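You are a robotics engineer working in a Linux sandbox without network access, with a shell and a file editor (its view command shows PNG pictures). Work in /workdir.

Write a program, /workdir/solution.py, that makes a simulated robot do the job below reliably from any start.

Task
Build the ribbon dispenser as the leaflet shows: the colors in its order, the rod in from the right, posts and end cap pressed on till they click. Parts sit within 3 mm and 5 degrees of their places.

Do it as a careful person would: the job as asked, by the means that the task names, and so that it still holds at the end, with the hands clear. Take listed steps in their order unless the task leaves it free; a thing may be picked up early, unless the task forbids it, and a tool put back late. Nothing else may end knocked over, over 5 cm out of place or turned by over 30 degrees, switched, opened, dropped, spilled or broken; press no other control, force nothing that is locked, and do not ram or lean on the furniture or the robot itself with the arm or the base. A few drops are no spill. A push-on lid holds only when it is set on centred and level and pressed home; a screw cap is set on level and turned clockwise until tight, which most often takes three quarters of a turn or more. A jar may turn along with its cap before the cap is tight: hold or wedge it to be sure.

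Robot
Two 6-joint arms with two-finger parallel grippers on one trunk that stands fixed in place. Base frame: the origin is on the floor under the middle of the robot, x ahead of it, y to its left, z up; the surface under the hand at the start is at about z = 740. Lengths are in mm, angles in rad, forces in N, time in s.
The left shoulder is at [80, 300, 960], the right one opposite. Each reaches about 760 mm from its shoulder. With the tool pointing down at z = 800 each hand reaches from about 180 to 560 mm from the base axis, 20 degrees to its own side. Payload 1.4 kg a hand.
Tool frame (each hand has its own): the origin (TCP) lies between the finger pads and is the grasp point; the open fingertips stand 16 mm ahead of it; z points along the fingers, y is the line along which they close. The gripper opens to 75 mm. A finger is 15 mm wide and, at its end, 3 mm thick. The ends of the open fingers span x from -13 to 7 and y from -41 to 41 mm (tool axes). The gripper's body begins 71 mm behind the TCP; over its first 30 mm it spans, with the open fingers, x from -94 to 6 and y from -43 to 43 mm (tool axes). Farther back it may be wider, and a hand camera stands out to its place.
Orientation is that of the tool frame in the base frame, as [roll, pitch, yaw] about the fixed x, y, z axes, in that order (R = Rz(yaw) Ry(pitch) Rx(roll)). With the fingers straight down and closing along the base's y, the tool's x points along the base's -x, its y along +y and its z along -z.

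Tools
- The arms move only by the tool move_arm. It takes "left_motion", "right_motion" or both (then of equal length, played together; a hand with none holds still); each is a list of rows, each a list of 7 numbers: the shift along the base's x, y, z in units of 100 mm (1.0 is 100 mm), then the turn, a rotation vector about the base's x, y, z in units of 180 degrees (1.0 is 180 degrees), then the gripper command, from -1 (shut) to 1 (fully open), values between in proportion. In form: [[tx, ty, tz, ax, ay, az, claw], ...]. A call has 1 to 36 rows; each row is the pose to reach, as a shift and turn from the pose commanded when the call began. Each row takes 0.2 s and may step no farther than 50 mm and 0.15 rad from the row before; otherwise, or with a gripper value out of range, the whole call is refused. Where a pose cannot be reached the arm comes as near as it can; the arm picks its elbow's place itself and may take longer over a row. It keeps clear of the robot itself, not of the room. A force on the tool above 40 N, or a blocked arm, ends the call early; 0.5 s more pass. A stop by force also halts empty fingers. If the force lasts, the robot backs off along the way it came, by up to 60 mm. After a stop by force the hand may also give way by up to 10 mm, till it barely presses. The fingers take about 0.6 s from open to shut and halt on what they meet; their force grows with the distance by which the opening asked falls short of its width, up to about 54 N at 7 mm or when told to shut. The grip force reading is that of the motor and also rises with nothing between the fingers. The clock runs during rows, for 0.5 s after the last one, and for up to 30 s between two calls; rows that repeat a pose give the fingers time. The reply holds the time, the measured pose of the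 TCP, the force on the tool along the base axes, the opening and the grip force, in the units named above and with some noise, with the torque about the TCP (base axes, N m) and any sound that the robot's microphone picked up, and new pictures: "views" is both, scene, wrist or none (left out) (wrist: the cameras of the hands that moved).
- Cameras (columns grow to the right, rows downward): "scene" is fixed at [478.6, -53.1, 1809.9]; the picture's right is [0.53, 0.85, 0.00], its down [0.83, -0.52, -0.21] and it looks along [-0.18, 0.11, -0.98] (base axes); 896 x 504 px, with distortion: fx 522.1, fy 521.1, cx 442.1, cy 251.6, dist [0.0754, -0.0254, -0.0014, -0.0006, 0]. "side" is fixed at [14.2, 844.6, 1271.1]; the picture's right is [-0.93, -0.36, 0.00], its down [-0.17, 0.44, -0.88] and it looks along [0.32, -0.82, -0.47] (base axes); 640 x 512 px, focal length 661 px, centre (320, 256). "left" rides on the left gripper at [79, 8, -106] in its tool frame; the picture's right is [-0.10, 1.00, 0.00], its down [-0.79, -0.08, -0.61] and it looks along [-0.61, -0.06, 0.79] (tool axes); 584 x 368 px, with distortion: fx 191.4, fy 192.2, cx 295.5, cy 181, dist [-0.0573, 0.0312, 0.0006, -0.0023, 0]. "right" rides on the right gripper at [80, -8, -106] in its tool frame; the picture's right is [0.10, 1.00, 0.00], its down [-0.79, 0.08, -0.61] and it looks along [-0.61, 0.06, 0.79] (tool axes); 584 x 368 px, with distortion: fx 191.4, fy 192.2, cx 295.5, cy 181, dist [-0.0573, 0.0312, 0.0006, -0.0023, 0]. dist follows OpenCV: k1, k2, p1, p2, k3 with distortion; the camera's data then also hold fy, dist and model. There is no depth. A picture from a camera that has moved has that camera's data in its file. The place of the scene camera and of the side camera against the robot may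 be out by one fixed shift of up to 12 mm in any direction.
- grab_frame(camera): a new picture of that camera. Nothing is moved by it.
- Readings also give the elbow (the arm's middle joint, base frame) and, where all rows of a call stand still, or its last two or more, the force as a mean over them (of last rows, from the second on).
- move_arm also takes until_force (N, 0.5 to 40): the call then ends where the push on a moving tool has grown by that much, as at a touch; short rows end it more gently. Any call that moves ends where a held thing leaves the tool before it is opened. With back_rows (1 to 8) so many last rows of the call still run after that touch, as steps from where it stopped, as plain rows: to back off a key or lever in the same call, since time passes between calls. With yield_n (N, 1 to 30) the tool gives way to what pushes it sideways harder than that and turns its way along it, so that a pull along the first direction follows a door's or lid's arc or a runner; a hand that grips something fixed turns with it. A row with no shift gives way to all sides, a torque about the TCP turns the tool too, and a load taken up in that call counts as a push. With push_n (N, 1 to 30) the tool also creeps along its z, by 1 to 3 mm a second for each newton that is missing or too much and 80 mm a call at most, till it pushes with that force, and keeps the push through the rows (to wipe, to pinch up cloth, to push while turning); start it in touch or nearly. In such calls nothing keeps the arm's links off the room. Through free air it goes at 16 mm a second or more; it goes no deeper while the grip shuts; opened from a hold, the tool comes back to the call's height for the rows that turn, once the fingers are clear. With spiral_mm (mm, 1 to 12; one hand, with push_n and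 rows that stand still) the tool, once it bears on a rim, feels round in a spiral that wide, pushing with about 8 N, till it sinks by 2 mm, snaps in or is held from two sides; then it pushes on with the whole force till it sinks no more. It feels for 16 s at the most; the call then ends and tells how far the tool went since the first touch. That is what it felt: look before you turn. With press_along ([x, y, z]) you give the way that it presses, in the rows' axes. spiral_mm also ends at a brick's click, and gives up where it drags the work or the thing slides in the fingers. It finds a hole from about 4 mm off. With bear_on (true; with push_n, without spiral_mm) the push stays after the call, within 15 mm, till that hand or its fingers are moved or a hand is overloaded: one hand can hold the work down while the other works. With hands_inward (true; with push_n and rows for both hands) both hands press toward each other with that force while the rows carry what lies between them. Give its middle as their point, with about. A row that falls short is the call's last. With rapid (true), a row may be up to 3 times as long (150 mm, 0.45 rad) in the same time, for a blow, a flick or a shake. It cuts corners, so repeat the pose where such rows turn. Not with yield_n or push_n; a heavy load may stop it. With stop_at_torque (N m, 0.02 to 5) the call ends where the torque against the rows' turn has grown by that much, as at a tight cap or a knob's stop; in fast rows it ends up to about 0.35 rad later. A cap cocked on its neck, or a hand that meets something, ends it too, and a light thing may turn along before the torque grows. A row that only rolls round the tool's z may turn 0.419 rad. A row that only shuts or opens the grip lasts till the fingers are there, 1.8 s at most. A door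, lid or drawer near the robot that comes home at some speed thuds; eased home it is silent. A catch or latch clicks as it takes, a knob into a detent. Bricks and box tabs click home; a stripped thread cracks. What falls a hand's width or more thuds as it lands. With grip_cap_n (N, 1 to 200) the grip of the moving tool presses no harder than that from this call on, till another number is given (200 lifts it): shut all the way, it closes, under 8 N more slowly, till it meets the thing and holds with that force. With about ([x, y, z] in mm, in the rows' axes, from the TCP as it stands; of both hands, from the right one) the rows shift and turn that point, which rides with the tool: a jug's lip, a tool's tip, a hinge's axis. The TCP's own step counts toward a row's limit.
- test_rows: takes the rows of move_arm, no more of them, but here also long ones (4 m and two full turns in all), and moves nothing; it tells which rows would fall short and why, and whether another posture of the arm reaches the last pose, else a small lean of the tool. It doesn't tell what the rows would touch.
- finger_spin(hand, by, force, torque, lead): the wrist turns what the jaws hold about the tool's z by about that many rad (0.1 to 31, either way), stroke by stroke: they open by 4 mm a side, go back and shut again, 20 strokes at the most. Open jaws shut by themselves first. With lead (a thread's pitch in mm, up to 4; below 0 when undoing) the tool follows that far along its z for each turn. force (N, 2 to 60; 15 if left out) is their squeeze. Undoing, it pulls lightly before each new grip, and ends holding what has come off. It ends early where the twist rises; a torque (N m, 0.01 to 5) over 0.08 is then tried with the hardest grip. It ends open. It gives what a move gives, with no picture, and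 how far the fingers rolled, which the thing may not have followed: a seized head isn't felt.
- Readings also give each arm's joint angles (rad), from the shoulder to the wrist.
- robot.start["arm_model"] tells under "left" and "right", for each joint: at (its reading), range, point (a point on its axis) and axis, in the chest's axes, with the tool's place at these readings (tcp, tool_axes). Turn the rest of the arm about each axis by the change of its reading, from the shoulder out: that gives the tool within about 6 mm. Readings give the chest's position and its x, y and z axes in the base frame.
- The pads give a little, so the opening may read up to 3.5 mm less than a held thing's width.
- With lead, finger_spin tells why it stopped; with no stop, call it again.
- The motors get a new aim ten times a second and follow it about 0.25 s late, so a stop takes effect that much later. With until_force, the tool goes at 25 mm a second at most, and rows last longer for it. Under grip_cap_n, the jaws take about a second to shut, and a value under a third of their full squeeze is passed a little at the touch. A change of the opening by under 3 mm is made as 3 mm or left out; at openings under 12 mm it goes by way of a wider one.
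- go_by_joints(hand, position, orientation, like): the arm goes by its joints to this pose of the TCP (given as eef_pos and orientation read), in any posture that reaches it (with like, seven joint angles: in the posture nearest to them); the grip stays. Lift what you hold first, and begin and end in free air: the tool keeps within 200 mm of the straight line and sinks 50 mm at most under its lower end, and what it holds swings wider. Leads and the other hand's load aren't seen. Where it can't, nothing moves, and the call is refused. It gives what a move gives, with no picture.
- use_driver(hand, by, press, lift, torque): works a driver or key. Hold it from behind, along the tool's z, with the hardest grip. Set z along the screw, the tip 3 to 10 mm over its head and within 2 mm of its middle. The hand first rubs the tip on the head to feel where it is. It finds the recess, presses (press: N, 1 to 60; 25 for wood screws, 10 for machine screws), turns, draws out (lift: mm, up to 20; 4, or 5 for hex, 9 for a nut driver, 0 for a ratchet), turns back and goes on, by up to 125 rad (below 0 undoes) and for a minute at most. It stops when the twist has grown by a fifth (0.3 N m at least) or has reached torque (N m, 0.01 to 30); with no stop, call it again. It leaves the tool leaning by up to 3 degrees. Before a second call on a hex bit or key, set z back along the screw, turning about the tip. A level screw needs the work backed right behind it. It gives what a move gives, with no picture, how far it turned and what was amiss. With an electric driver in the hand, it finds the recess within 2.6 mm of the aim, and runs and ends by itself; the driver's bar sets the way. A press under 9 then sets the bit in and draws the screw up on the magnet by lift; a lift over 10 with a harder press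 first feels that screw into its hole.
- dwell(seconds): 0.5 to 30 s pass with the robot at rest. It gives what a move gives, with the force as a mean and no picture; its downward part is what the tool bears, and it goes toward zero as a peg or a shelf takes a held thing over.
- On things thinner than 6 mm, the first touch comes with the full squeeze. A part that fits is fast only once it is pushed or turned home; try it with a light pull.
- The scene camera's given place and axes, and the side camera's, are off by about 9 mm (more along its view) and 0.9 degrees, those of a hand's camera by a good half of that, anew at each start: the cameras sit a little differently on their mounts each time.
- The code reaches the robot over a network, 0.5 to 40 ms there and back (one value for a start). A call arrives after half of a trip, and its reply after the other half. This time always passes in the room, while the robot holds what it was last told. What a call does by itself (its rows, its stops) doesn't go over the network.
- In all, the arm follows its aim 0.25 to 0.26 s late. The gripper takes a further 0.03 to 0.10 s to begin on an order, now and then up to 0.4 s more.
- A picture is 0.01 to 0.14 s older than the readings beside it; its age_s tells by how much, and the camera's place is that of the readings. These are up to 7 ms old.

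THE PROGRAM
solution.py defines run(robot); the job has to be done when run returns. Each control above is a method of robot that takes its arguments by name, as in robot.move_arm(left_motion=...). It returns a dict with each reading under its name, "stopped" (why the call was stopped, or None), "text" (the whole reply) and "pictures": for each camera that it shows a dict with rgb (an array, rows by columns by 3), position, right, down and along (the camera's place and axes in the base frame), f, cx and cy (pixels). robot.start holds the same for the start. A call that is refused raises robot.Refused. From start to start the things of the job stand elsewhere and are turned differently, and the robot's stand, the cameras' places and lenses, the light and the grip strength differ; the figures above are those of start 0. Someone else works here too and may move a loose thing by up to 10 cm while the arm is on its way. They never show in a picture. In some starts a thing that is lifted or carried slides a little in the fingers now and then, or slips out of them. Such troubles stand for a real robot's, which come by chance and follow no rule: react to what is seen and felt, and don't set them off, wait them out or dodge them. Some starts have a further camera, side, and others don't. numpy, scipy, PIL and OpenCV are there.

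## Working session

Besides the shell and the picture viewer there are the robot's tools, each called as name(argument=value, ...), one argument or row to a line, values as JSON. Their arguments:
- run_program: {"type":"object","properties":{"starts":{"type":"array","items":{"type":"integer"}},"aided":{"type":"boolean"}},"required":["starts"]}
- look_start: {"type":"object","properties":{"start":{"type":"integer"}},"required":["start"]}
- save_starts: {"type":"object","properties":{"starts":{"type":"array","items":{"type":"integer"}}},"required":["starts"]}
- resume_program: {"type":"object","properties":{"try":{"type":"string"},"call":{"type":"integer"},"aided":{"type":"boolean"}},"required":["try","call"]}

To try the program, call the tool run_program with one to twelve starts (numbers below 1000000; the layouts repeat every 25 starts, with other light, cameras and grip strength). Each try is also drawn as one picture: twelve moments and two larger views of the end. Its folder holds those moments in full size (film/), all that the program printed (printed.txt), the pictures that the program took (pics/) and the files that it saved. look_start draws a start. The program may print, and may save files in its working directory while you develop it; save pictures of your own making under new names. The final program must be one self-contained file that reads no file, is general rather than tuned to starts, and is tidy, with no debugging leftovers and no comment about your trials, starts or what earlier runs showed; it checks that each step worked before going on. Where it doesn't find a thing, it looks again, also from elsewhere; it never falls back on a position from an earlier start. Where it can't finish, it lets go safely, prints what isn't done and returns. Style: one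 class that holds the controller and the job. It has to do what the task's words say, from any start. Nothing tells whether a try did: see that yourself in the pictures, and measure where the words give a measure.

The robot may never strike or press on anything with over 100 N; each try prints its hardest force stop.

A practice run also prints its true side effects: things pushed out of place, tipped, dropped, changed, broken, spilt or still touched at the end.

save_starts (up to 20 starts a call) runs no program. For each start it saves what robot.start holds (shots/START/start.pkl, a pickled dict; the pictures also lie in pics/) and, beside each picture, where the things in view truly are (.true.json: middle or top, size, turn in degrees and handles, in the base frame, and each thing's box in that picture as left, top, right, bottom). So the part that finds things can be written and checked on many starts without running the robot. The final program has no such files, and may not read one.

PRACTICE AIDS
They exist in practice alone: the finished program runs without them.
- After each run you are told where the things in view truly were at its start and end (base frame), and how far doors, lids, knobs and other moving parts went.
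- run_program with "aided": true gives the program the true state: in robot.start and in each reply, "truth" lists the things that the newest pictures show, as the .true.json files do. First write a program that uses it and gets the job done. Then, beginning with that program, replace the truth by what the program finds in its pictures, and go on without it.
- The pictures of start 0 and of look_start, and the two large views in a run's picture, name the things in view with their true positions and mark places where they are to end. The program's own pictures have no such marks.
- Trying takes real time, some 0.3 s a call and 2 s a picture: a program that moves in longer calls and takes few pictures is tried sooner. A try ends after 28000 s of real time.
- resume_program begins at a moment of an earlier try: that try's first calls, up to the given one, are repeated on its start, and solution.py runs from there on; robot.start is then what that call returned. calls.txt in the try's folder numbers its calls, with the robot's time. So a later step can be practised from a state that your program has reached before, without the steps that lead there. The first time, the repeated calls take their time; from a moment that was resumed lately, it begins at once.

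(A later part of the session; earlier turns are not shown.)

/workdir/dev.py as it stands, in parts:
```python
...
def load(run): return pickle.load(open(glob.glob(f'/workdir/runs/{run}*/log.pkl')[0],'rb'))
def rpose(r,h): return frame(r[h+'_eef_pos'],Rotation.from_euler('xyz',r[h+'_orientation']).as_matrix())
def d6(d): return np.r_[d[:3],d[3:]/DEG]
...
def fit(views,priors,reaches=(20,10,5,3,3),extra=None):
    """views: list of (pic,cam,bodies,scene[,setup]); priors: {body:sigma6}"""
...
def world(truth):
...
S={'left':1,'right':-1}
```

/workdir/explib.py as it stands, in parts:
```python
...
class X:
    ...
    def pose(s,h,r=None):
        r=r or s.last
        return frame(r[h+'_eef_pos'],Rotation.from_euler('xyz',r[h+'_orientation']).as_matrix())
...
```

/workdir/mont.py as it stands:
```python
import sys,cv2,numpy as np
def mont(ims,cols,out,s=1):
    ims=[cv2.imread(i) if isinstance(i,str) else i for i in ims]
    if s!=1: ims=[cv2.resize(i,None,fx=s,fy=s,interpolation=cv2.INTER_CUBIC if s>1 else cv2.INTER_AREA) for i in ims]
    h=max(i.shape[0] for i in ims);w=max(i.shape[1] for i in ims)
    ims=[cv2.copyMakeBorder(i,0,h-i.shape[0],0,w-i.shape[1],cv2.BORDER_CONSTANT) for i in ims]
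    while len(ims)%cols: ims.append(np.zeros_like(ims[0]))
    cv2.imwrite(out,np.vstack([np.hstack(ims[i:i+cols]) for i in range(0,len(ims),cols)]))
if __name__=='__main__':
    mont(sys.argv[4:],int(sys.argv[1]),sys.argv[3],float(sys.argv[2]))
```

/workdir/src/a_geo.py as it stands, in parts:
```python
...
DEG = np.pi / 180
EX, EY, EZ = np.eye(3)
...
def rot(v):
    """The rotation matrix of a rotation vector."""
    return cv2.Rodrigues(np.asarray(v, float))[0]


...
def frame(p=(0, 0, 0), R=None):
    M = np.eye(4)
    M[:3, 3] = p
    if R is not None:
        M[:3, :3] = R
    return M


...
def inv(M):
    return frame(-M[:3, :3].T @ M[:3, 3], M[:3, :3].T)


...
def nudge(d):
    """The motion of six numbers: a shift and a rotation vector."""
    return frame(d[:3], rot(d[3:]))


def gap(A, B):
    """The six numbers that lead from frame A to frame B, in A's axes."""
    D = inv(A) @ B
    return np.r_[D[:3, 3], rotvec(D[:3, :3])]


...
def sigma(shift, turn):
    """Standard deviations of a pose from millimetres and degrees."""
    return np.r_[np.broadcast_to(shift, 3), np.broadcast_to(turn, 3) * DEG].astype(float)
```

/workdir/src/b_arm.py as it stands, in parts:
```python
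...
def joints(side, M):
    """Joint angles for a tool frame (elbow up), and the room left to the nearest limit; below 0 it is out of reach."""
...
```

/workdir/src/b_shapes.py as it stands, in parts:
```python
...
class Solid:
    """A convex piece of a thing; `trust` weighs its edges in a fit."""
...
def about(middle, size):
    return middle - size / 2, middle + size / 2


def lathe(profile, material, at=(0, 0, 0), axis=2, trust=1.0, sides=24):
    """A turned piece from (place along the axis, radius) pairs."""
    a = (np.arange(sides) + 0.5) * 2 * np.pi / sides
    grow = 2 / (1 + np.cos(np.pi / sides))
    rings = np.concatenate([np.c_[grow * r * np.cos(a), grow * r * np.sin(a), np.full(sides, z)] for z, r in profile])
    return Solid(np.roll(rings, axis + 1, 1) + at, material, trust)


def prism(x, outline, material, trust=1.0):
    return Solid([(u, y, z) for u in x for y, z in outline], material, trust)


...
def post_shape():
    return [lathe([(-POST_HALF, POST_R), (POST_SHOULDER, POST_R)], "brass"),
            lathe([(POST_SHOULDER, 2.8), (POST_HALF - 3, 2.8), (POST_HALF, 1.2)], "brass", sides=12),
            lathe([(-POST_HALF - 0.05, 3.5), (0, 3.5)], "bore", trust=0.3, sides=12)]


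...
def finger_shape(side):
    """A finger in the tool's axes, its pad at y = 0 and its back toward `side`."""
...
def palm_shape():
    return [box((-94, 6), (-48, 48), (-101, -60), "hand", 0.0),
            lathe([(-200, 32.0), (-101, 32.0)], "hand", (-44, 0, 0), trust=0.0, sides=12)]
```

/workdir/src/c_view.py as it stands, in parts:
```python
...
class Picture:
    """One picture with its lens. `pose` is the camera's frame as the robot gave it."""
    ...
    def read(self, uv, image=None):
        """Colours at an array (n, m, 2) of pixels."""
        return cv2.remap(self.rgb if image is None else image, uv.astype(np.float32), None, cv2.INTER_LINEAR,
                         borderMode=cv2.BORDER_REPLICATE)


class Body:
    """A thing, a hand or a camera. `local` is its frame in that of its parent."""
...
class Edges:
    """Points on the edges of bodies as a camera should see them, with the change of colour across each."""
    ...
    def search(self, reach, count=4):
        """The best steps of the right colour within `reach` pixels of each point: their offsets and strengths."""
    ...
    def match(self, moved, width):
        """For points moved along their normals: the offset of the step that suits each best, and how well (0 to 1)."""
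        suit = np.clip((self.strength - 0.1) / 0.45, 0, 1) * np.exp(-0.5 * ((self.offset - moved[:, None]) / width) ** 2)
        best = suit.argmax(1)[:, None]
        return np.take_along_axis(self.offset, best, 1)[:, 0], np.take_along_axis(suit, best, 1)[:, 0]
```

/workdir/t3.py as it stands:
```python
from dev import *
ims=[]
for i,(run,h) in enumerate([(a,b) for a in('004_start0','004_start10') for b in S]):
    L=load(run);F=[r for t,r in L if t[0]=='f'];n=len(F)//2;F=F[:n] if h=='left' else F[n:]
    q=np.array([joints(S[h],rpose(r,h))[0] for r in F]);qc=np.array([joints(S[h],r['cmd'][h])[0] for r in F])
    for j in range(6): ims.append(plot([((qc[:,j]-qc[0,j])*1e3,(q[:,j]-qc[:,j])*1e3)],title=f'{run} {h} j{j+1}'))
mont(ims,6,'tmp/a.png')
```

View /workdir/tmp/a.png

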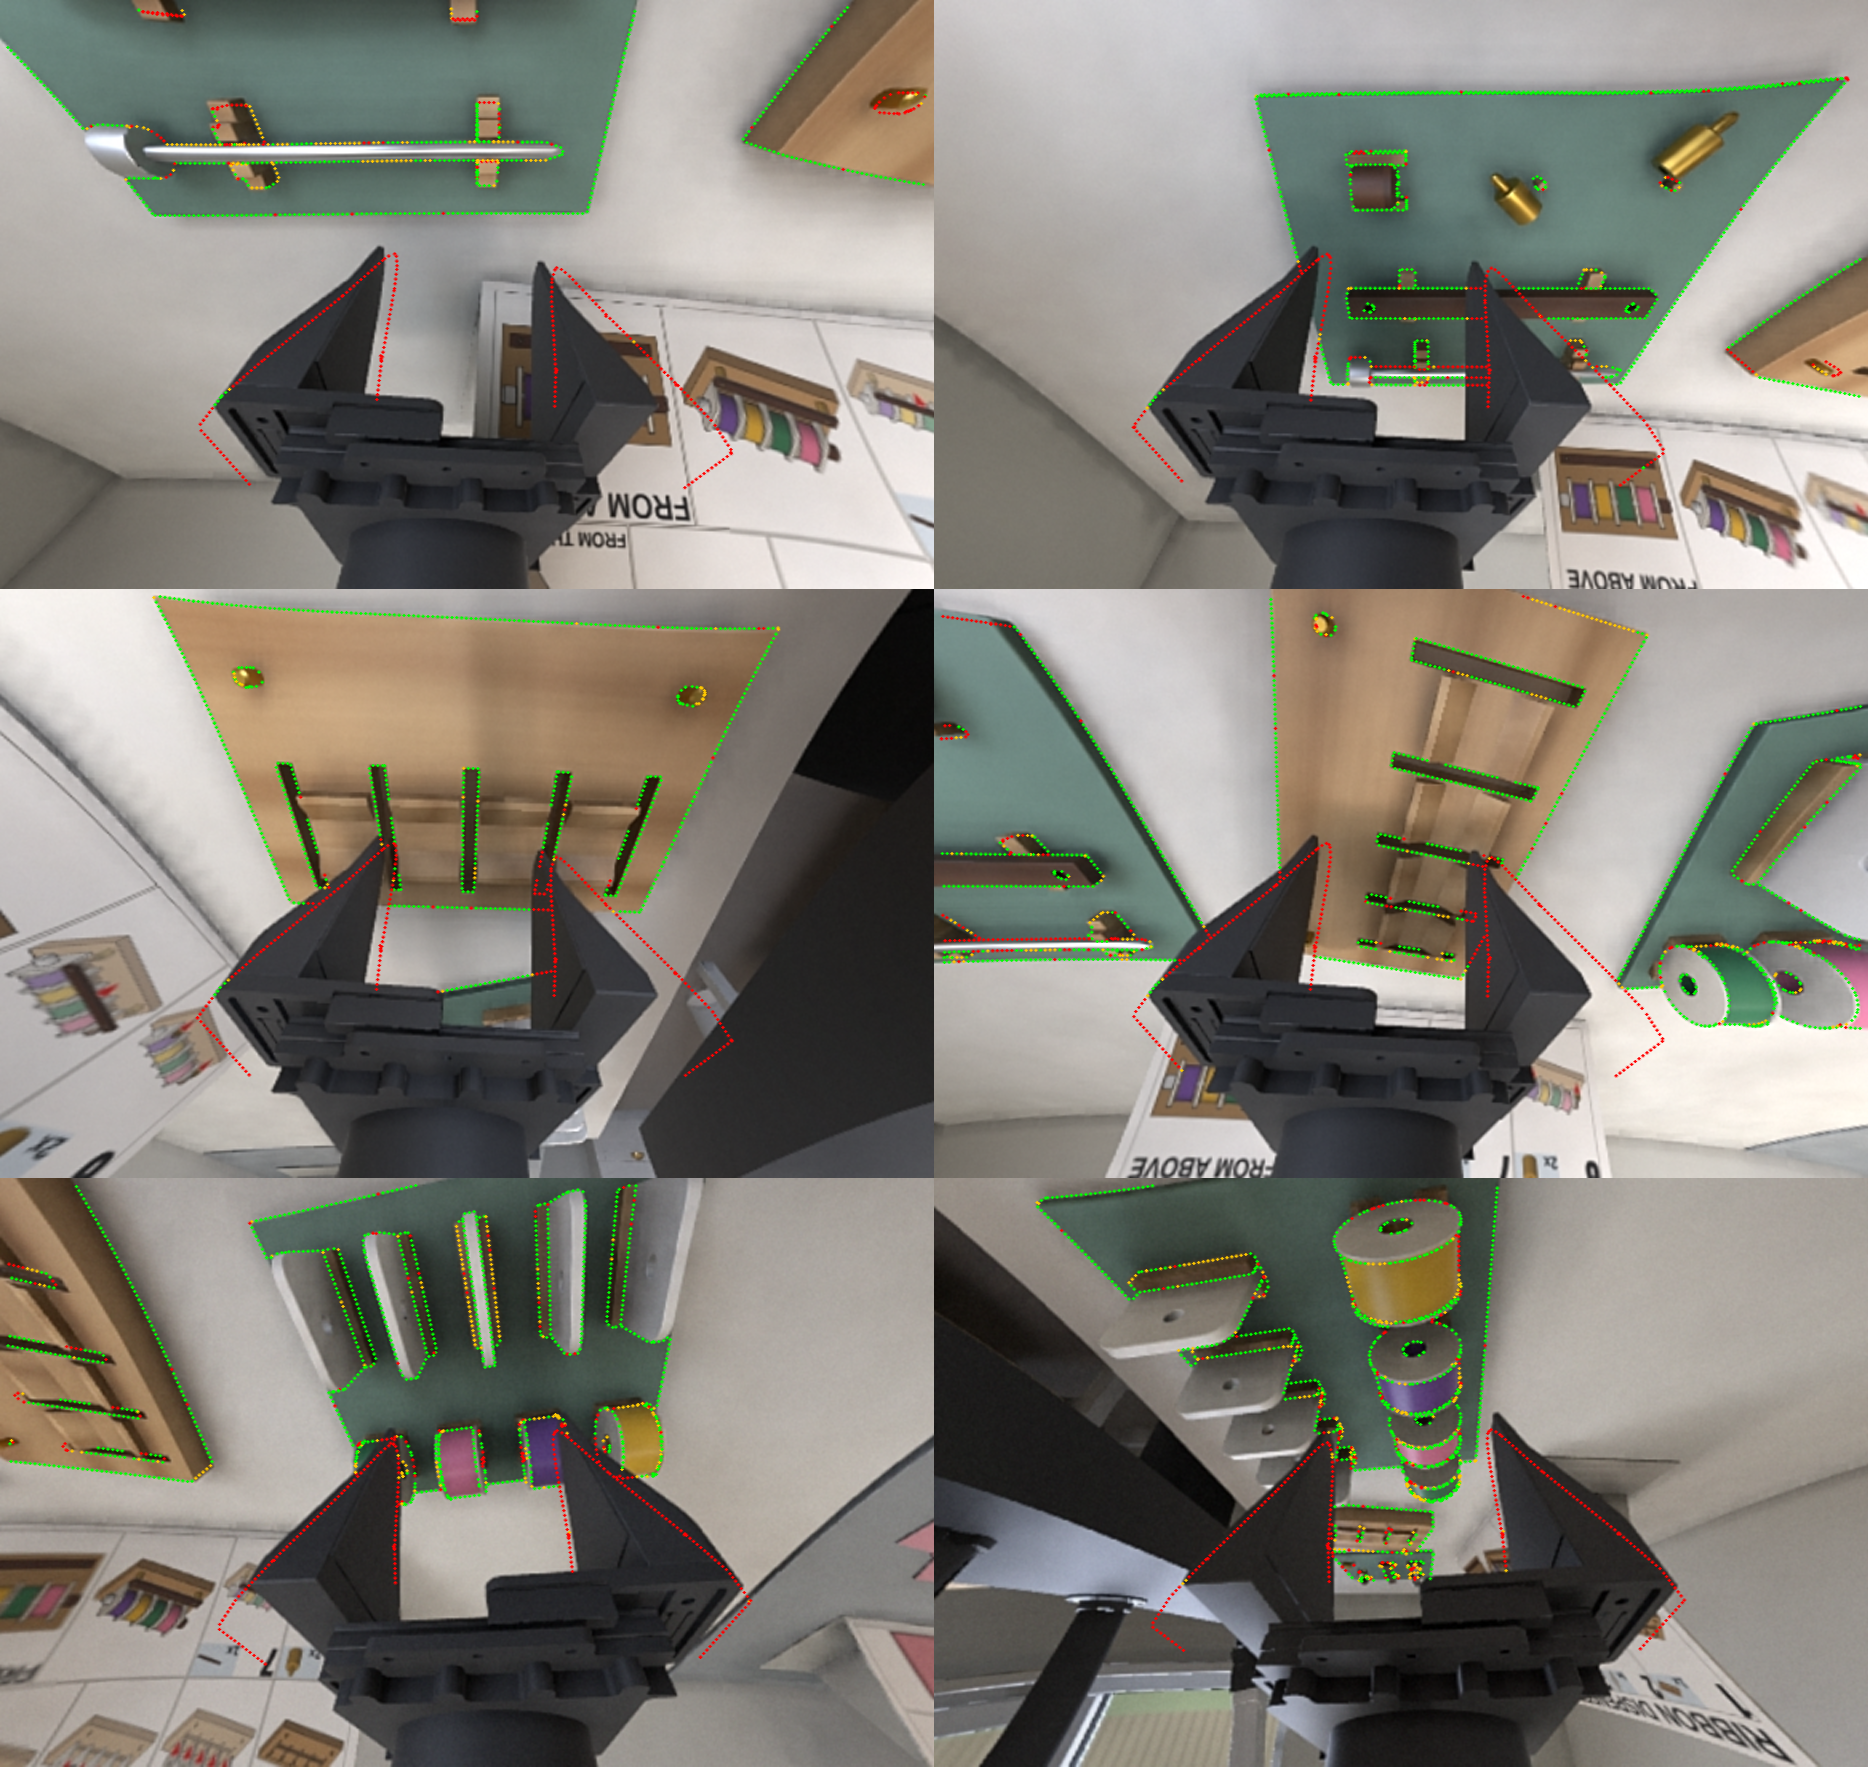

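```bash
cd /workdir; sed -i "s/t\[0\]=='f'/t[:1]=='f'/" t3.py; rm tmp/a.png; python3 t3.py
```

```text
(no output)
```

View /workdir/tmp/a.png

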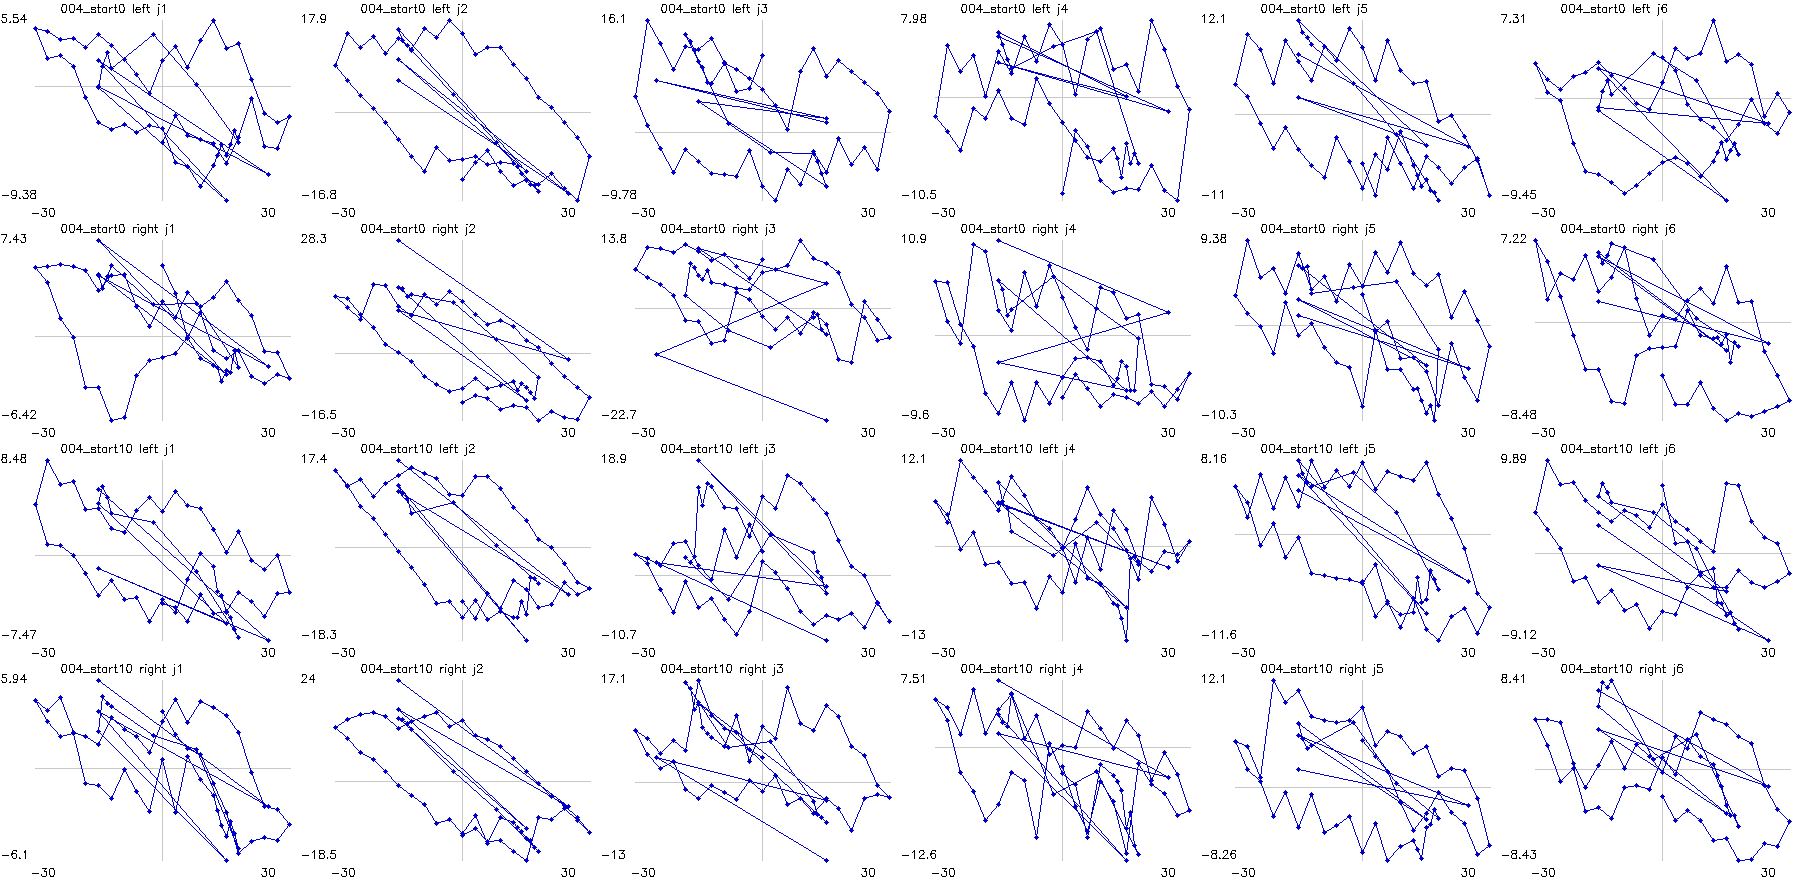

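```bash
cd /workdir; cat > t3.py <<'E'
from dev import *
for i,(run,h) in enumerate([('004_start10','left')]):
    L=load(run);F=[r for t,r in L if t[:1]=='f'];n=len(F)//2;F=F[:n] if h=='left' else F[n:]
    q=np.array([joints(S[h],rpose(r,h))[0] for r in F]);qc=np.array([joints(S[h],r['cmd'][h])[0] for r in F])
    qr=np.array([r[h+'_joint angles'] for r in F])[:,[0,1,3,4,5,6]]*[-S[h],1,1,1,S[h],-S[h]]-[0,0,0,0,S[h]*np.pi/2,0]
    np.set_printoptions(precision=1,linewidth=250)
    print(((q-qr)*1e3).std(0),((q-qr)*1e3).mean(0))
    print('cmd',' '.join(f'{v:3.0f}' for v in (qc[:,0]-qc[0,0])*1e3))
    for j in range(6): print('j',j+1,' '.join(f'{v:3.0f}' for v in (qr[:,j]-qc[0,j])*1e3*(-1 if j==2 else 1)))
    print([r['time_s'] for r in F[:5]])
E
python3 t3.py
```

```text
[0.7 1.  1.3 1.3 0.8 0.8] [ 0.1  0.1 -0.   0.1 -0.1 -0.1]
cmd   0   3   6   9  12  15  18  21  24  27  30  27  24  21  18  15  12   9   6   3   0  -3  -6  -9 -12 -15 -18 -21 -24 -27 -30 -27 -24 -21 -18 -15 -12  -9  -6  -3   0   3   6   9  12  13  14  15  16  17  18   8  -2 -12 -13 -14 -15  15 -15  25 -15
j 1  -5  -1  -1   4   6   9  15  16  18  23  27  27  23  22  20  16  15  13  11   9   4   2  -3  -6 -10 -12 -13 -15 -19 -19 -26 -26 -24 -22 -20 -19 -15 -13 -10  -8  -5  -1   4   8  11   9  11  11   9   9  11   6   1  -8  -8  -8 -10   9 -17  18 -10
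j 2 -11 -10  -3  -3   6   6   6  10  16  16  22  20  22  22  22  22  20  22  20  16  10  10  10   6   4  -1  -4 -11 -10 -15 -15 -15 -17 -17 -17 -15 -17 -15 -15 -13 -13  -6  -6  -3  -1  -1   3   3  10  10  10  10   8  -4  -3  -3  -3  -3  -4  16   4
j 3  -5  -5   2   2  13  11  11  16  23  21  27  27  27  27  21  21  16  16  16   7  -3  -3  -3  -3  -3 -10 -12 -15 -15 -24 -24 -24 -24 -24 -26 -26 -26 -24 -22 -13 -13  -3  -3  -3  -3  -3   2   2  11  13  13  13  -8 -13 -13 -13 -13  -5 -13  23  -1
j 4  -1  -2   6   6  17  17  17  17  24  24  31  27  27  27  15  17  15  15  15   8  -1  -1  -1  -2  -1 -11 -11 -11 -11 -25 -25 -23 -25 -20 -22 -16 -18 -15 -15  -8  -6   5   3   3   5   5   5   5  13  13  13  12  -2  -8  -8  -8  -8   5  -8  24  -6
j 5  -5  -7   0   0   5   5   7  10  16  16  23  21  23  23  21  23  17  16  14   7   7   2   2  -5  -5 -12 -12 -18 -18 -25 -25 -23 -25 -19 -19 -16 -16 -12 -12  -9  -5  -2  -2   2   3   7   7   7  12  12  12  10   5  -7  -7  -7  -7   5  -7  19 -11
j 6   8   5   5   6   8  12  15  17  20  24  27  27  25  25  25  22  13  10   8   6   5   1  -2  -4  -8  -9 -13 -13 -16 -18 -25 -25 -23 -23 -22 -20 -16 -15 -11 -11  -6  -4   3   6  10   8   8   8  10  10  10   8   3  -8  -8  -8  -9  12 -16  15 -13
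[2.9, 3.6, 4.3, 5.0, 5.8]
```

```bash
cd /workdir; cat > geofit.py <<'E'
from dev import *
_init=Solid.__init__
def init(s,points,material,trust=1.0):
    _init(s,points,material,trust);s.raw=np.asarray(points,float)
    d=lambda P:np.linalg.norm(P[:,None]-s.raw[None],axis=2).argmin(1)
    s.ia,s.ib=d(s.ends[:,0]),d(s.ends[:,1])
Solid.__init__=init
P0=dict(bx=108,by=68,btop=28,pitch=42.5,sy=20,sw=7,sl=71,pegx=85,pegy=-48,pegr=3,pegtop=36,pegr2=2.2,ww=33,w0=8,w1=20,w1z=34,w2=18,w2z=36,
 dt=3,dw=35,dh=31,dr=10,hole=11,holer=5,sr=28,sh=15,fl=2,rr=27,bore=7,rh=105,rodr=4,tipr=1.5,tipl=8,hr=11,hf=91,cr=11,cr2=8,cch=3,ch=11,cb=4,
 pr=8,psh=5,pinr=2.8,pinz=12,pint=1.2,ph=15,pb=3.5,barx=98,bary=9,barz=4.5,bhx=85,bhr=3.6,Bx=130,By=110,Bz=8,rk=46,rky=-55,rko=6,rkw=5,rkl=70,rkz=20,nw=30,no=19,nl=8,nz=13,
 ux=60,uw=10,ul=36,uz=16,v1=-70,v2=50,vw=10,vl=36,vz=20,vo=8,vc=7,vz2=25,cl=30,co=12,cw=6,cz=12,str=2.3,stz=16,st1=-80,st2=-10,sty=-70,edge=0)
LV=[16,13,8,0,-12,-25,-40,-52]
for i,z in enumerate(LV):
    P0[f'fa{i}']=np.interp(-z,[-16,-13,-8,20,50],[-3,-7,-10,-28,-60]);P0[f'fb{i}']=np.interp(-z,[-16,-8,20],[4,6,7]);P0[f'fi{i}']=np.interp(-z,[-16,0,60],[0,0,2]);P0[f'fo{i}']=np.interp(-z,[-16,-8,20,50],[2,3.5,10,20])
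def shapes(p):
    g=type('G',(),p);R={}
    SX=g.pitch*np.arange(-2,3);BX=(SX[1:]+SX[:-1])/2
    R['base']=[box((-g.bx,g.bx),(-g.by,g.by),(0,g.btop),'wood')]+[box(about(x,g.sw),about(g.sy,g.sl),(g.btop-1,g.btop+.05),'slot') for x in SX]+[prism(about(x,g.ww),[(g.sy+s*y,z) for y,z in((g.w0,g.btop),(g.w1,g.btop),(g.w1,g.w1z),(g.w2,g.w2z))],'wood',1) for x in BX for s in(-1,1)]+[lathe([(g.btop,g.pegr),(g.pegtop-1,g.pegr),(g.pegtop,g.pegr2)],'brass',(x,g.pegy,0)) for x in(-g.pegx,g.pegx)]
    corner=[(s*(g.dw-g.dr+g.dr*np.cos(a)),g.dh-g.dr+g.dr*np.sin(a)) for s in(-1,1) for a in np.linspace(0,np.pi/2,5)]
    R['div']=[prism((-g.dt,g.dt),corner+[(-g.dw,-g.dh),(g.dw,-g.dh)],'white'),lathe([(-g.dt-.05,g.holer),(g.dt+.05,g.holer)],'unknown',(0,0,g.hole),0,0,12)]
    for c in('pink','green','yellow','purple'):
        w=g.sh;R[c]=[lathe([(-w+g.fl,g.rr),(w-g.fl,g.rr)],c,axis=0,sides=36),lathe([(-w,g.sr),(-w+g.fl,g.sr)],'card',axis=0,sides=36),lathe([(w-g.fl,g.sr),(w,g.sr)],'card',axis=0,sides=36),lathe([(-w-.05,g.bore),(w+.05,g.bore)],'bore',axis=0)]
    R['rod']=[lathe([(-g.rh,g.tipr),(-g.rh+g.tipl,g.rodr),(g.hf,g.rodr)],'steel',axis=0),lathe([(g.hf,g.hr),(g.rh,g.hr)],'steel',axis=0)]
    R['cap']=[lathe([(-g.ch,g.cr2),(-g.ch+g.cch,g.cr),(g.ch,g.cr)],'walnut',axis=0),lathe([(0,g.cb),(g.ch+.05,g.cb)],'bore',axis=0,trust=.3)]
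    R['post']=[lathe([(-g.ph,g.pr),(g.psh,g.pr)],'brass'),lathe([(g.psh,g.pinr),(g.pinz,g.pinr),(g.ph,g.pint)],'brass',sides=12),lathe([(-g.ph-.05,g.pb),(0,g.pb)],'bore',trust=.3,sides=12)]
    R['bar']=[box((-g.barx,g.barx),(-g.bary,g.bary),(-g.barz,g.barz),'walnut')]+[lathe([(-g.barz-.05,g.bhr),(g.barz+.05,g.bhr)],'bore',(u,0,0),trust=.5,sides=12) for u in(-g.bhx,g.bhx)]
    pl=lambda:box((-g.Bx,g.Bx),(-g.By,g.By),(0,g.Bz),'felt')
    R['sb']=[pl()]+[box(about(x+s*g.rko,g.rkw),about(g.rky,g.rkl),(g.Bz,g.rkz),'holder',.5) for x in g.rk*np.arange(-2,3) for s in(-1,1)]+[box(about(x,g.nw),about(NEST_Y+s*g.no,g.nl),(g.Bz,g.nz),'holder',.3) for x in NEST_X for s in(-1,1)]
    s=[pl()]+[box(about(x,g.uw),about(5,g.ul),(g.Bz,g.uz),'holder',.5) for x in(-g.ux,g.ux)]
    for x in(g.v1,g.v2): s+=[box(about(x,g.vw),about(71,g.vl),(g.Bz,g.vz),'holder',.5)]+[box(about(x,g.vw),about(71+k*g.vo,g.vc),(g.vz,g.vz2),'holder',.5) for k in(-1,1)]
    s+=[box(about(75,g.cl),about(-70+k*g.co,g.cw),(g.Bz,g.cz),'holder',.5) for k in(-1,1)]+[lathe([(g.Bz,g.str),(g.stz,g.str)],'holder',(x,g.sty,0),trust=.5,sides=12) for x in(g.st1,g.st2)]
    R['rb']=s
    for k in(-1,1):
        R[f'f{k}']=[Solid([(p[f'f{a}{j}'],k*p[f'f{b}{j}'] if (a,b)!=('a','o') else k*(p[f'fi{j}']+1.5),LV[j]) for j in(i,i+1) for a in'ab' for b in'io'],'hand') for i in range(len(LV)-1)]+[box((-92,7),sorted((k*1,k*22)),(-70,-53),'hand',0)]
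    return R
def derivs(p):
    R=shapes(p);D={k:[np.zeros((*s.raw.shape,len(p))) for s in v] for k,v in R.items()}
    Solid.__init__=lambda s,points,*a,**k:setattr(s,'raw',np.asarray(points,float))
    for i,n in enumerate(p):
        R2=shapes({**p,n:p[n]+.01})
        for k in R:
            for j,(a,b) in enumerate(zip(R[k],R2[k])): D[k][j][...,i]=(b.raw-a.raw)/.01
    Solid.__init__=init
    return R,D
def geojac(E,bodies,D,G,n):
    J=np.zeros((len(E.point),n))
    for k,b in enumerate(bodies):
        for j,s in enumerate(b.solids):
            m=np.flatnonzero((E.body==k)&(E.piece==j))
            if not len(m):continue
            A=s.ends[:,0];V=s.ends[:,1]-A;w=E.point[m][:,None]-A;t=np.clip((w*V).sum(2)/(V*V).sum(1),0,1)
            e=np.linalg.norm(w-t[...,None]*V,axis=2).argmin(1);t=t[np.arange(len(m)),e][:,None,None]
            dP=D[b.kind][j][s.ia[e]]*(1-t)+D[b.kind][j][s.ib[e]]*t
            J[m]=np.einsum('nc,ncp->np',G[m]@b.pose[:3,:3],dP)
    return J
def setup(run):
    L=load(run);tr=L[0][1]['truth'];W=world(tr)
    for i,t in enumerate([t for t in tr if 'post' in t['name']]):
        W[f'p{i}']=Body('post',post_shape(),frame(t['centre'],rot(EZ*t['yaw']*DEG)@rot(EX*(90 if t['tilt']>45 else 0)*DEG)))
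    for k,b in W.items(): b.kind={'d':'div'}.get(k[0],'post' if k in('p0','p1') else k)
    views=[];mount={}
    for tag,r in L:
        for h in S:
            if h in r.get('pictures',{}) and h+'_eef_pos' in r:
                pic=Picture(r['pictures'][h]);pic.rgb=pic.rgb.astype(np.float32);tool=rpose(r,h)
                v=type('V',(),{})();v.pic=pic;v.h=h;v.tag=tag;v.read=tool;v.w=r[h+'_grip_width'];v.r={k:x for k,x in r.items() if k not in('pictures','truth','text')}
                v.tool=Body('tool',palm_shape(),tool.copy());v.cam=Body('cam',local=inv(tool)@pic.pose,parent=v.tool);v.nom=v.cam.local.copy()
                v.fs=[Body('f',finger_shape(s),frame([0,s*v.w/2,0]),v.tool) for s in(-1,1)]
                for f,s in zip(v.fs,(-1,1)):f.kind=f'f{s}'
                views.append(v)
    return W,views
if __name__=='__main__':
    runs=['004_start%d'%s for s in(0,2,3,8,10,12)];p=dict(P0);data=[]
    R,D=derivs(p)
    for run in runs:
        W,views=setup(run);B=list(W.values())
        for b in B+[f for v in views for f in v.fs]: b.solids=R[b.kind]
        for h in S:
            vs=[v for v in views if v.h==h];cam=Body('cam',local=vs[0].nom.copy(),parent=Body('t',local=vs[0].read))
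            d=[]
            for v in vs[:8]:
                c=v.cam.local.copy();fit([(v.pic,v.cam,v.fs,v.fs+[v.tool])],{v.cam:sigma(5,.3)},(16,8,4));d.append(gap(c,v.cam.local));v.cam.local=c
            d=np.median(d,0);print(run,h,d6(d))
            for v in vs: v.cam.local=v.nom@nudge(d)
        for v in views:
            v.S=B+v.fs+[v.tool];best=None
            for k in range(4):
                v.tool.local=v.read@nudge(sigma(5,1.5)*np.random.randn(6)*(k>0))
                fit([(v.pic,v.cam,[W['base'],W['rb'],W['sb']],v.S)],{v.tool:sigma(10,3)},(24,12,6))
                E=fit([(v.pic,v.cam,B,v.S)],{v.tool:sigma(10,3)},(5,3))[0];sc=E.suit.mean()
                if best is None or sc>best[0]:best=(sc,v.tool.local.copy())
                if sc>.55:break
            v.tool.local=best[1];v.sc=best[0]
        print(run,np.round([v.sc for v in views],1))
        pickle.dump(({k:b.local for k,b in W.items()},[(v.tool.local,v.cam.local,v.sc) for v in views]),open(f'tmp/init_{run}.pkl','wb'))
E
time python3 geofit.py
```

```text
004_start0 left [-1.15  7.65 -0.67  0.05 -0.06  0.26]
004_start0 right [  7.6    4.84 -10.35   0.06   0.03  -0.37]
004_start0 [0.6 0.6 0.6 0.6 0.6 0.6 0.6 0.6 0.5 0.5 0.6 0.6 0.6 0.4 0.6 0.6 0.5 0.5 0.6 0.6 0.5 0.6 0.5 0.6 0.4 0.5 0.6 0.5 0.6 0.6 0.5 0.5 0.5 0.6 0.6 0.5 0.6 0.5 0.6 0.5 0.6 0.5
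 0.5 0.6 0.6 0.6]
004_start2 left [ -2.14   3.01 -17.38   0.09  -0.1    0.02]
004_start2 right [ 4.21  4.86 -6.04  0.04  0.18  0.  ]
004_start2 [0.6 0.6 0.6 0.6 0.6 0.5 0.6 0.6 0.6 0.6 0.6 0.7 0.6 0.6 0.5 0.6 0.5 0.5 0.6 0.6 0.6 0.6 0.5 0.6 0.6 0.6 0.4 0.6 0.6 0.6 0.5 0.5 0.6 0.6 0.7 0.6 0.5 0.6 0.6 0.6 0.6 0.6
 0.6 0.5 0.6 0.5]
004_start3 left [ 3.26  4.89  0.58  0.03 -0.01  0.08]
004_start3 right [ 3.65 10.4   5.51  0.03  0.09  0.14]
004_start3 [0.5 0.6 0.5 0.6 0.6 0.6 0.5 0.5 0.5 0.5 0.6 0.4 0.6 0.5 0.6 0.5 0.5 0.5 0.6 0.5 0.6 0.4 0.7 0.6 0.6 0.5 0.6 0.6 0.5 0.6 0.6 0.6 0.6 0.5 0.5 0.5 0.6 0.6 0.5 0.6 0.6 0.5
 0.5 0.5 0.6 0.5]
004_start8 left [ 4.65  2.47 -2.84  0.1  -0.03 -0.23]
004_start8 right [ 3.08  2.69 -4.38  0.04  0.1  -0.01]
004_start8 [0.5 0.6 0.5 0.6 0.4 0.4 0.5 0.5 0.5 0.4 0.5 0.6 0.6 0.6 0.4 0.5 0.5 0.6 0.5 0.4 0.5 0.6 0.5 0.5 0.6 0.5 0.5 0.6 0.5 0.6 0.6 0.5 0.6 0.6 0.5 0.5 0.6 0.6 0.5 0.5 0.5 0.5
 0.6 0.5 0.6 0.6]
004_start10 left [  5.45   1.72 -17.67   0.07   0.02  -0.02]
004_start10 right [-3.74  8.73 -2.51  0.08 -0.1  -0.24]
004_start10 [0.5 0.5 0.6 0.5 0.4 0.5 0.5 0.5 0.5 0.6 0.5 0.5 0.5 0.5 0.5 0.5 0.5 0.5 0.5 0.6 0.5 0.5 0.5 0.5 0.5 0.5 0.2 0.4 0.3 0.2 0.4 0.5 0.5 0.5 0.5 0.4 0.4 0.5 0.2 0.5 0.5 0.2
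 0.6 0.5 0.5 0.5]
004_start12 left [-6.18  2.4   2.34  0.08 -0.05  0.01]
004_start12 right [ 5.43  3.73 -0.5   0.05  0.19  0.16]
004_start12 [0.6 0.7 0.6 0.6 0.6 0.5 0.6 0.6 0.7 0.7 0.6 0.6 0.6 0.6 0.5 0.6 0.6 0.6 0.6 0.7 0.6 0.6 0.6 0.8 0.4 0.6 0.7 0.7 0.6 0.7 0.5 0.5 0.6 0.6 0.6 0.4 0.5 0.5 0.5 0.6 0.6 0.6
 0.5 0.6 0.6 0.5]
real	1m29.120s
user	1m28.844s
sys	0m0.420s
```

```bash
cd /workdir; cat > ba.py <<'E'
from geofit import *
import os
runs=['004_start%d'%s for s in(0,2,3,8,10,12)];p=dict(P0);names=list(p);n=len(p)
if os.path.exists('tmp/geo.pkl'): p.update(pickle.load(open('tmp/geo.pkl','rb')))
fixed='bx by dt dw dh sr sh rh hr cr ch pr ph barx bary barz Bx By pegtop hole holer'.split()
sg=np.array([.02 if k in fixed else 3 for k in names]);sg[names.index('fi0')]=.05;sg[names.index('fi1')]=.1
data=[]
for run in runs:
    W,views=setup(run);W0={k:b.local.copy() for k,b in W.items()};Wl,vl=pickle.load(open(f'tmp/init_{run}.pkl','rb'))
    for k in W:W[k].local=Wl[k]
    for v,(a,b,sc) in zip(views,vl): v.tool.local=a;v.cam.local=b;v.sc=sc;v.pic.rgb=v.pic.rgb.astype(np.uint8)
    data.append((run,W,W0,views,{h:np.zeros(4) for h in S}))
import gc;gc.collect()
def osig(k):
    if k in('base','rb','sb'):return sigma((.4,.4,0.01),(0.001,0.001,.3))
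    if k in('p0','p1'):return sigma(.5,(1,1,1))
    if k[0]=='d':return sigma((.3,.3,.05),(.05,.5,.2))
    if k in('bar','rod','cap'):return sigma(.5,(.05,.1,.1))
    return sigma(.5,(.01,.3,.3))
for it,reach in enumerate(eval(sys.argv[1])):
    R,D=derivs(p);Ag=np.diag(1/sg**2);bg=-np.array([p[k]-P0[k] for k in names])/sg**2;back=[];rs=[]
    for run,W,W0,views,K in data:
        B=list(W.values())
        for b in B+[f for v in views for f in v.fs]: b.solids=R[b.kind]
        m=6*len(B)+20;A=np.zeros((n+m,n+m));b_=np.zeros(n+m);vb=[]
        for i,k in enumerate(W):
            s=osig(k);sl=slice(n+6*i,n+6*i+6);A[sl,sl]+=np.diag(1/s**2);b_[sl]-=gap(W0[k],W[k].local)/s**2
        for j,h in enumerate(S):
            v=[v for v in views if v.h==h][0];s=np.r_[sigma(5,.5),.01,2,2,.005];sl=slice(n+m-20+10*j,n+m-10+10*j);A[sl,sl]+=np.diag(1/s**2);b_[sl]-=np.r_[gap(v.nom,v.cam.local),K[h]]/s**2
        for v in views:
            if v.sc<.35:continue
            u8=v.pic.rgb;v.pic.rgb=u8.astype(np.float32)
            bodies=B+v.fs;E=Edges(v.pic,v.cam.pose,bodies,bodies+[v.tool]);E.search(reach);v.pic.rgb=u8
            J,G,X=jac(v.pic,v.cam.pose,E,bodies,B+[v.cam,v.tool],v.cam)
            o,s=E.match(np.zeros(len(G)),reach/3);w=s*E.trust*np.minimum(E.contrast/4,1)/1.0**2
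            isf=E.body>=len(B);w[isf]*=.2;v.q=s[~isf].mean()
            uv=E.pixel-v.pic.centre;r2=((uv/v.pic.focal)**2).sum(1);JK=np.c_[(uv*E.normal).sum(1),E.normal,(uv*E.normal).sum(1)*r2]
            JJ=np.zeros((len(G),n+m));JJ[:,:n]=geojac(E,bodies,D,G,n);JJ[:,n:n+m-20]=J[:,:-12];j=list(S).index(v.h);JJ[:,n+m-20+10*j:n+m-10+10*j]=np.c_[J[:,-12:-6],JK]
            Jt=J[:,-6:];st=sigma(15,4);H=np.linalg.inv(Jt.T@(Jt*w[:,None])+np.diag(1/st**2));C=JJ.T@(Jt*w[:,None]);bt=Jt.T@(w*o)-gap(v.read,v.tool.local)/st**2
            A+=JJ.T@(JJ*w[:,None])-C@H@C.T;b_+=JJ.T@(w*o)-C@H@bt;vb.append((v,H,C,bt));v.H=H
            rs.append((np.sum(s[~isf]*o[~isf]**2),s[~isf].sum(),(~isf).sum(),np.sum(s[isf]*o[isf]**2),s[isf].sum(),isf.sum()))
        Hi=np.linalg.inv(A[n:,n:]);Ag+=A[:n,:n]-A[:n,n:]@Hi@A[n:,:n];bg+=b_[:n]-A[:n,n:]@Hi@b_[n:];back.append((Hi,A[n:,:n],b_[n:],vb))
    dg=np.linalg.solve(Ag,bg)
    for k,d in zip(names,dg):p[k]+=d
    for (run,W,W0,views,K),(Hi,Amn,bm,vb) in zip(data,back):
        dm=Hi@(bm-Amn@dg)
        for i,b in enumerate(W.values()): b.local=b.local@nudge(dm[6*i:6*i+6])
        for j,h in enumerate(S):
            d=dm[len(dm)-20+10*j:][:10];K[h]+=d[6:]
            for v in views:
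                if v.h==h: v.cam.local=v.cam.local@nudge(d[:6]);v.pic.focal*=1+d[6];v.pic.centre+=d[7:9];v.pic.lens[0]+=d[9]
        for v,H,C,bt in vb: v.tool.local=v.tool.local@nudge(H@(bt-C.T@np.r_[dg,dm]))
    r=np.sum(rs,0);print(it,reach,'rms',np.sqrt(r[0]/r[1]).round(3),(r[1]/r[2]).round(3),'fingers',np.sqrt(r[3]/r[4]).round(3),(r[4]/r[5]).round(3),flush=True)
pickle.dump(p,open('tmp/geo.pkl','wb'))
print(' '.join(f'{k}={v:.2f}' for k,v in p.items() if k not in fixed))
for run,W,W0,views,K in data:
    for h in S:
        v=[v for v in views if v.h==h][0];print(run,h,d6(gap(v.nom,v.cam.local)),K[h]*[100,1,1,100])
    pickle.dump(({k:b.local for k,b in W.items()},[(v.tool.local,v.cam.local,v.sc) for v in views]),open(f'tmp/init_{run}.pkl','wb'))
    pickle.dump([dict(h=v.h,tag=v.tag,read=v.read,cam=v.cam.pose,camread=v.pic.pose,tool=v.tool.local,H=getattr(v,'H',None),q=getattr(v,'q',0),r=v.r) for v in views],open(f'tmp/poses_{run}.pkl','wb'))
print({k:np.mean([gap(d[2][k],d[1][k].local)[:3] for d in data],0) for k in data[0][1] if k not in('base','sb','rb','p0','p1')})
E
time python3 ba.py "(5,5,4,3,3,2,2,2,2)"
```

```text
0 5 rms 0.752 0.712 fingers 0.842 0.668
1 5 rms 0.547 0.765 fingers 0.544 0.748
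2 4 rms 0.482 0.75 fingers 0.51 0.645
3 3 rms 0.433 0.718 fingers 0.461 0.618
4 3 rms 0.432 0.718 fingers 0.453 0.622
5 2 rms 0.36 0.651 fingers 0.384 0.54
6 2 rms 0.358 0.649 fingers 0.386 0.541
7 2 rms 0.355 0.651 fingers 0.386 0.534
8 2 rms 0.352 0.652 fingers 0.386 0.538
btop=24.59 pitch=42.07 sy=20.00 sw=6.84 sl=71.16 pegx=84.24 pegy=-48.23 pegr=2.70 pegr2=2.18 ww=35.07 w0=10.29 w1=23.22 w1z=31.32 w2=19.14 w2z=35.33 dr=12.49 fl=1.61 rr=26.62 bore=7.22 rodr=3.00 tipr=0.92 tipl=5.92 hf=89.00 cr2=8.13 cch=3.62 cb=4.33 psh=4.09 pinr=3.58 pinz=9.09 pint=1.09 pb=4.34 bhx=84.22 bhr=3.44 Bz=6.28 rk=46.15 rky=-54.98 rko=6.52 rkw=5.68 rkl=69.94 rkz=18.76 nw=36.30 no=18.01 nl=8.52 nz=15.86 ux=60.30 uw=9.42 ul=39.58 uz=15.22 v1=-70.32 v2=50.35 vw=9.68 vl=39.00 vz=18.61 vo=7.81 vc=8.77 vz2=23.79 cl=29.64 co=12.12 cw=5.87 cz=10.81 str=2.22 stz=15.41 st1=-80.18 st2=-10.03 sty=-70.00 edge=0.00 fa0=8.45 fb0=4.35 fi0=0.01 fo0=3.53 fa1=2.66 fb1=3.81 fi1=0.31 fo1=3.13 fa2=-4.83 fb2=4.67 fi2=0.32 fo2=2.90 fa3=-11.13 fb3=4.72 fi3=-0.17 fo3=4.52 fa4=-21.59 fb4=4.44 fi4=0.15 fo4=6.53 fa5=-32.16 fb5=5.81 fi5=0.78 fo5=9.27 fa6=-47.95 fb6=5.21 fi6=2.11 fo6=16.35 fa7=-60.00 fb7=5.80 fi7=2.85 fo7=20.83
004_start0 left [-0.02  9.47 -3.28 -0.61 -0.62  0.43] [-0.1  -0.49 -0.56 -0.04]
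004_start0 right [  7.63   6.79 -12.88  -0.47  -0.19  -0.4 ] [-0.12 -0.56 -0.48 -0.12]
004_start2 left [ -1.67   5.9  -20.15  -0.09  -0.41  -0.07] [-0.21 -0.64 -0.46 -0.07]
004_start2 right [ 2.86  7.64 -8.64 -0.07  0.44 -0.02] [-0.1  -0.57 -0.3  -0.07]
004_start3 left [ 3.38  6.98 -1.57 -0.5  -0.12  0.05] [-0.23 -0.53 -0.52 -0.22]
004_start3 right [ 3.4  12.86  2.93 -0.5  -0.01  0.08] [ 0.01 -0.57  0.2  -0.19]
004_start8 left [ 2.5   5.63 -6.31  0.05  0.61 -0.73] [-0.07 -0.48 -0.49 -0.06]
004_start8 right [ 1.92  5.39 -6.56 -0.12  0.32  0.08] [-0.28 -0.63 -0.39 -0.17]
004_start10 left [  4.43   5.1  -21.34   0.08   0.    -0.57] [ 0.05 -0.98  0.11 -0.01]
004_start10 right [-3.09 11.53 -4.51  0.03 -0.49 -0.1 ] [-0.2  -0.3  -0.5  -0.25]
004_start12 left [-6.34  4.89  0.25 -0.25 -0.14 -0.03] [-0.08 -0.5  -0.35 -0.08]
004_start12 right [ 3.48  5.78 -2.39 -0.33  0.75  0.17] [-0.22 -0.48 -0.8  -0.08]
{'d0': array([ 0.02, -0.09, -0.  ]), 'd1': array([ 0.11,  0.01, -0.02]), 'd2': array([ 0.16,  0.04, -0.01]), 'd3': array([ 0.21,  0.05, -0.02]), 'd4': array([ 0.26, -0.01, -0.02]), 'yellow': array([-0.02, -0.95, -0.75]), 'purple': array([ 0.1 , -0.83, -0.86]), 'pink': array([ 0.15, -0.85, -0.85]), 'green': array([ 0.44, -0.76, -0.88]), 'rod': array([-0.04,  0.32, -0.39]), 'bar': array([ 0.06,  0.25, -1.15]), 'cap': array([ 0.17, -0.53, -0.93])}
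real	1m55.422s
user	3m45.665s
sys	0m0.355s
```

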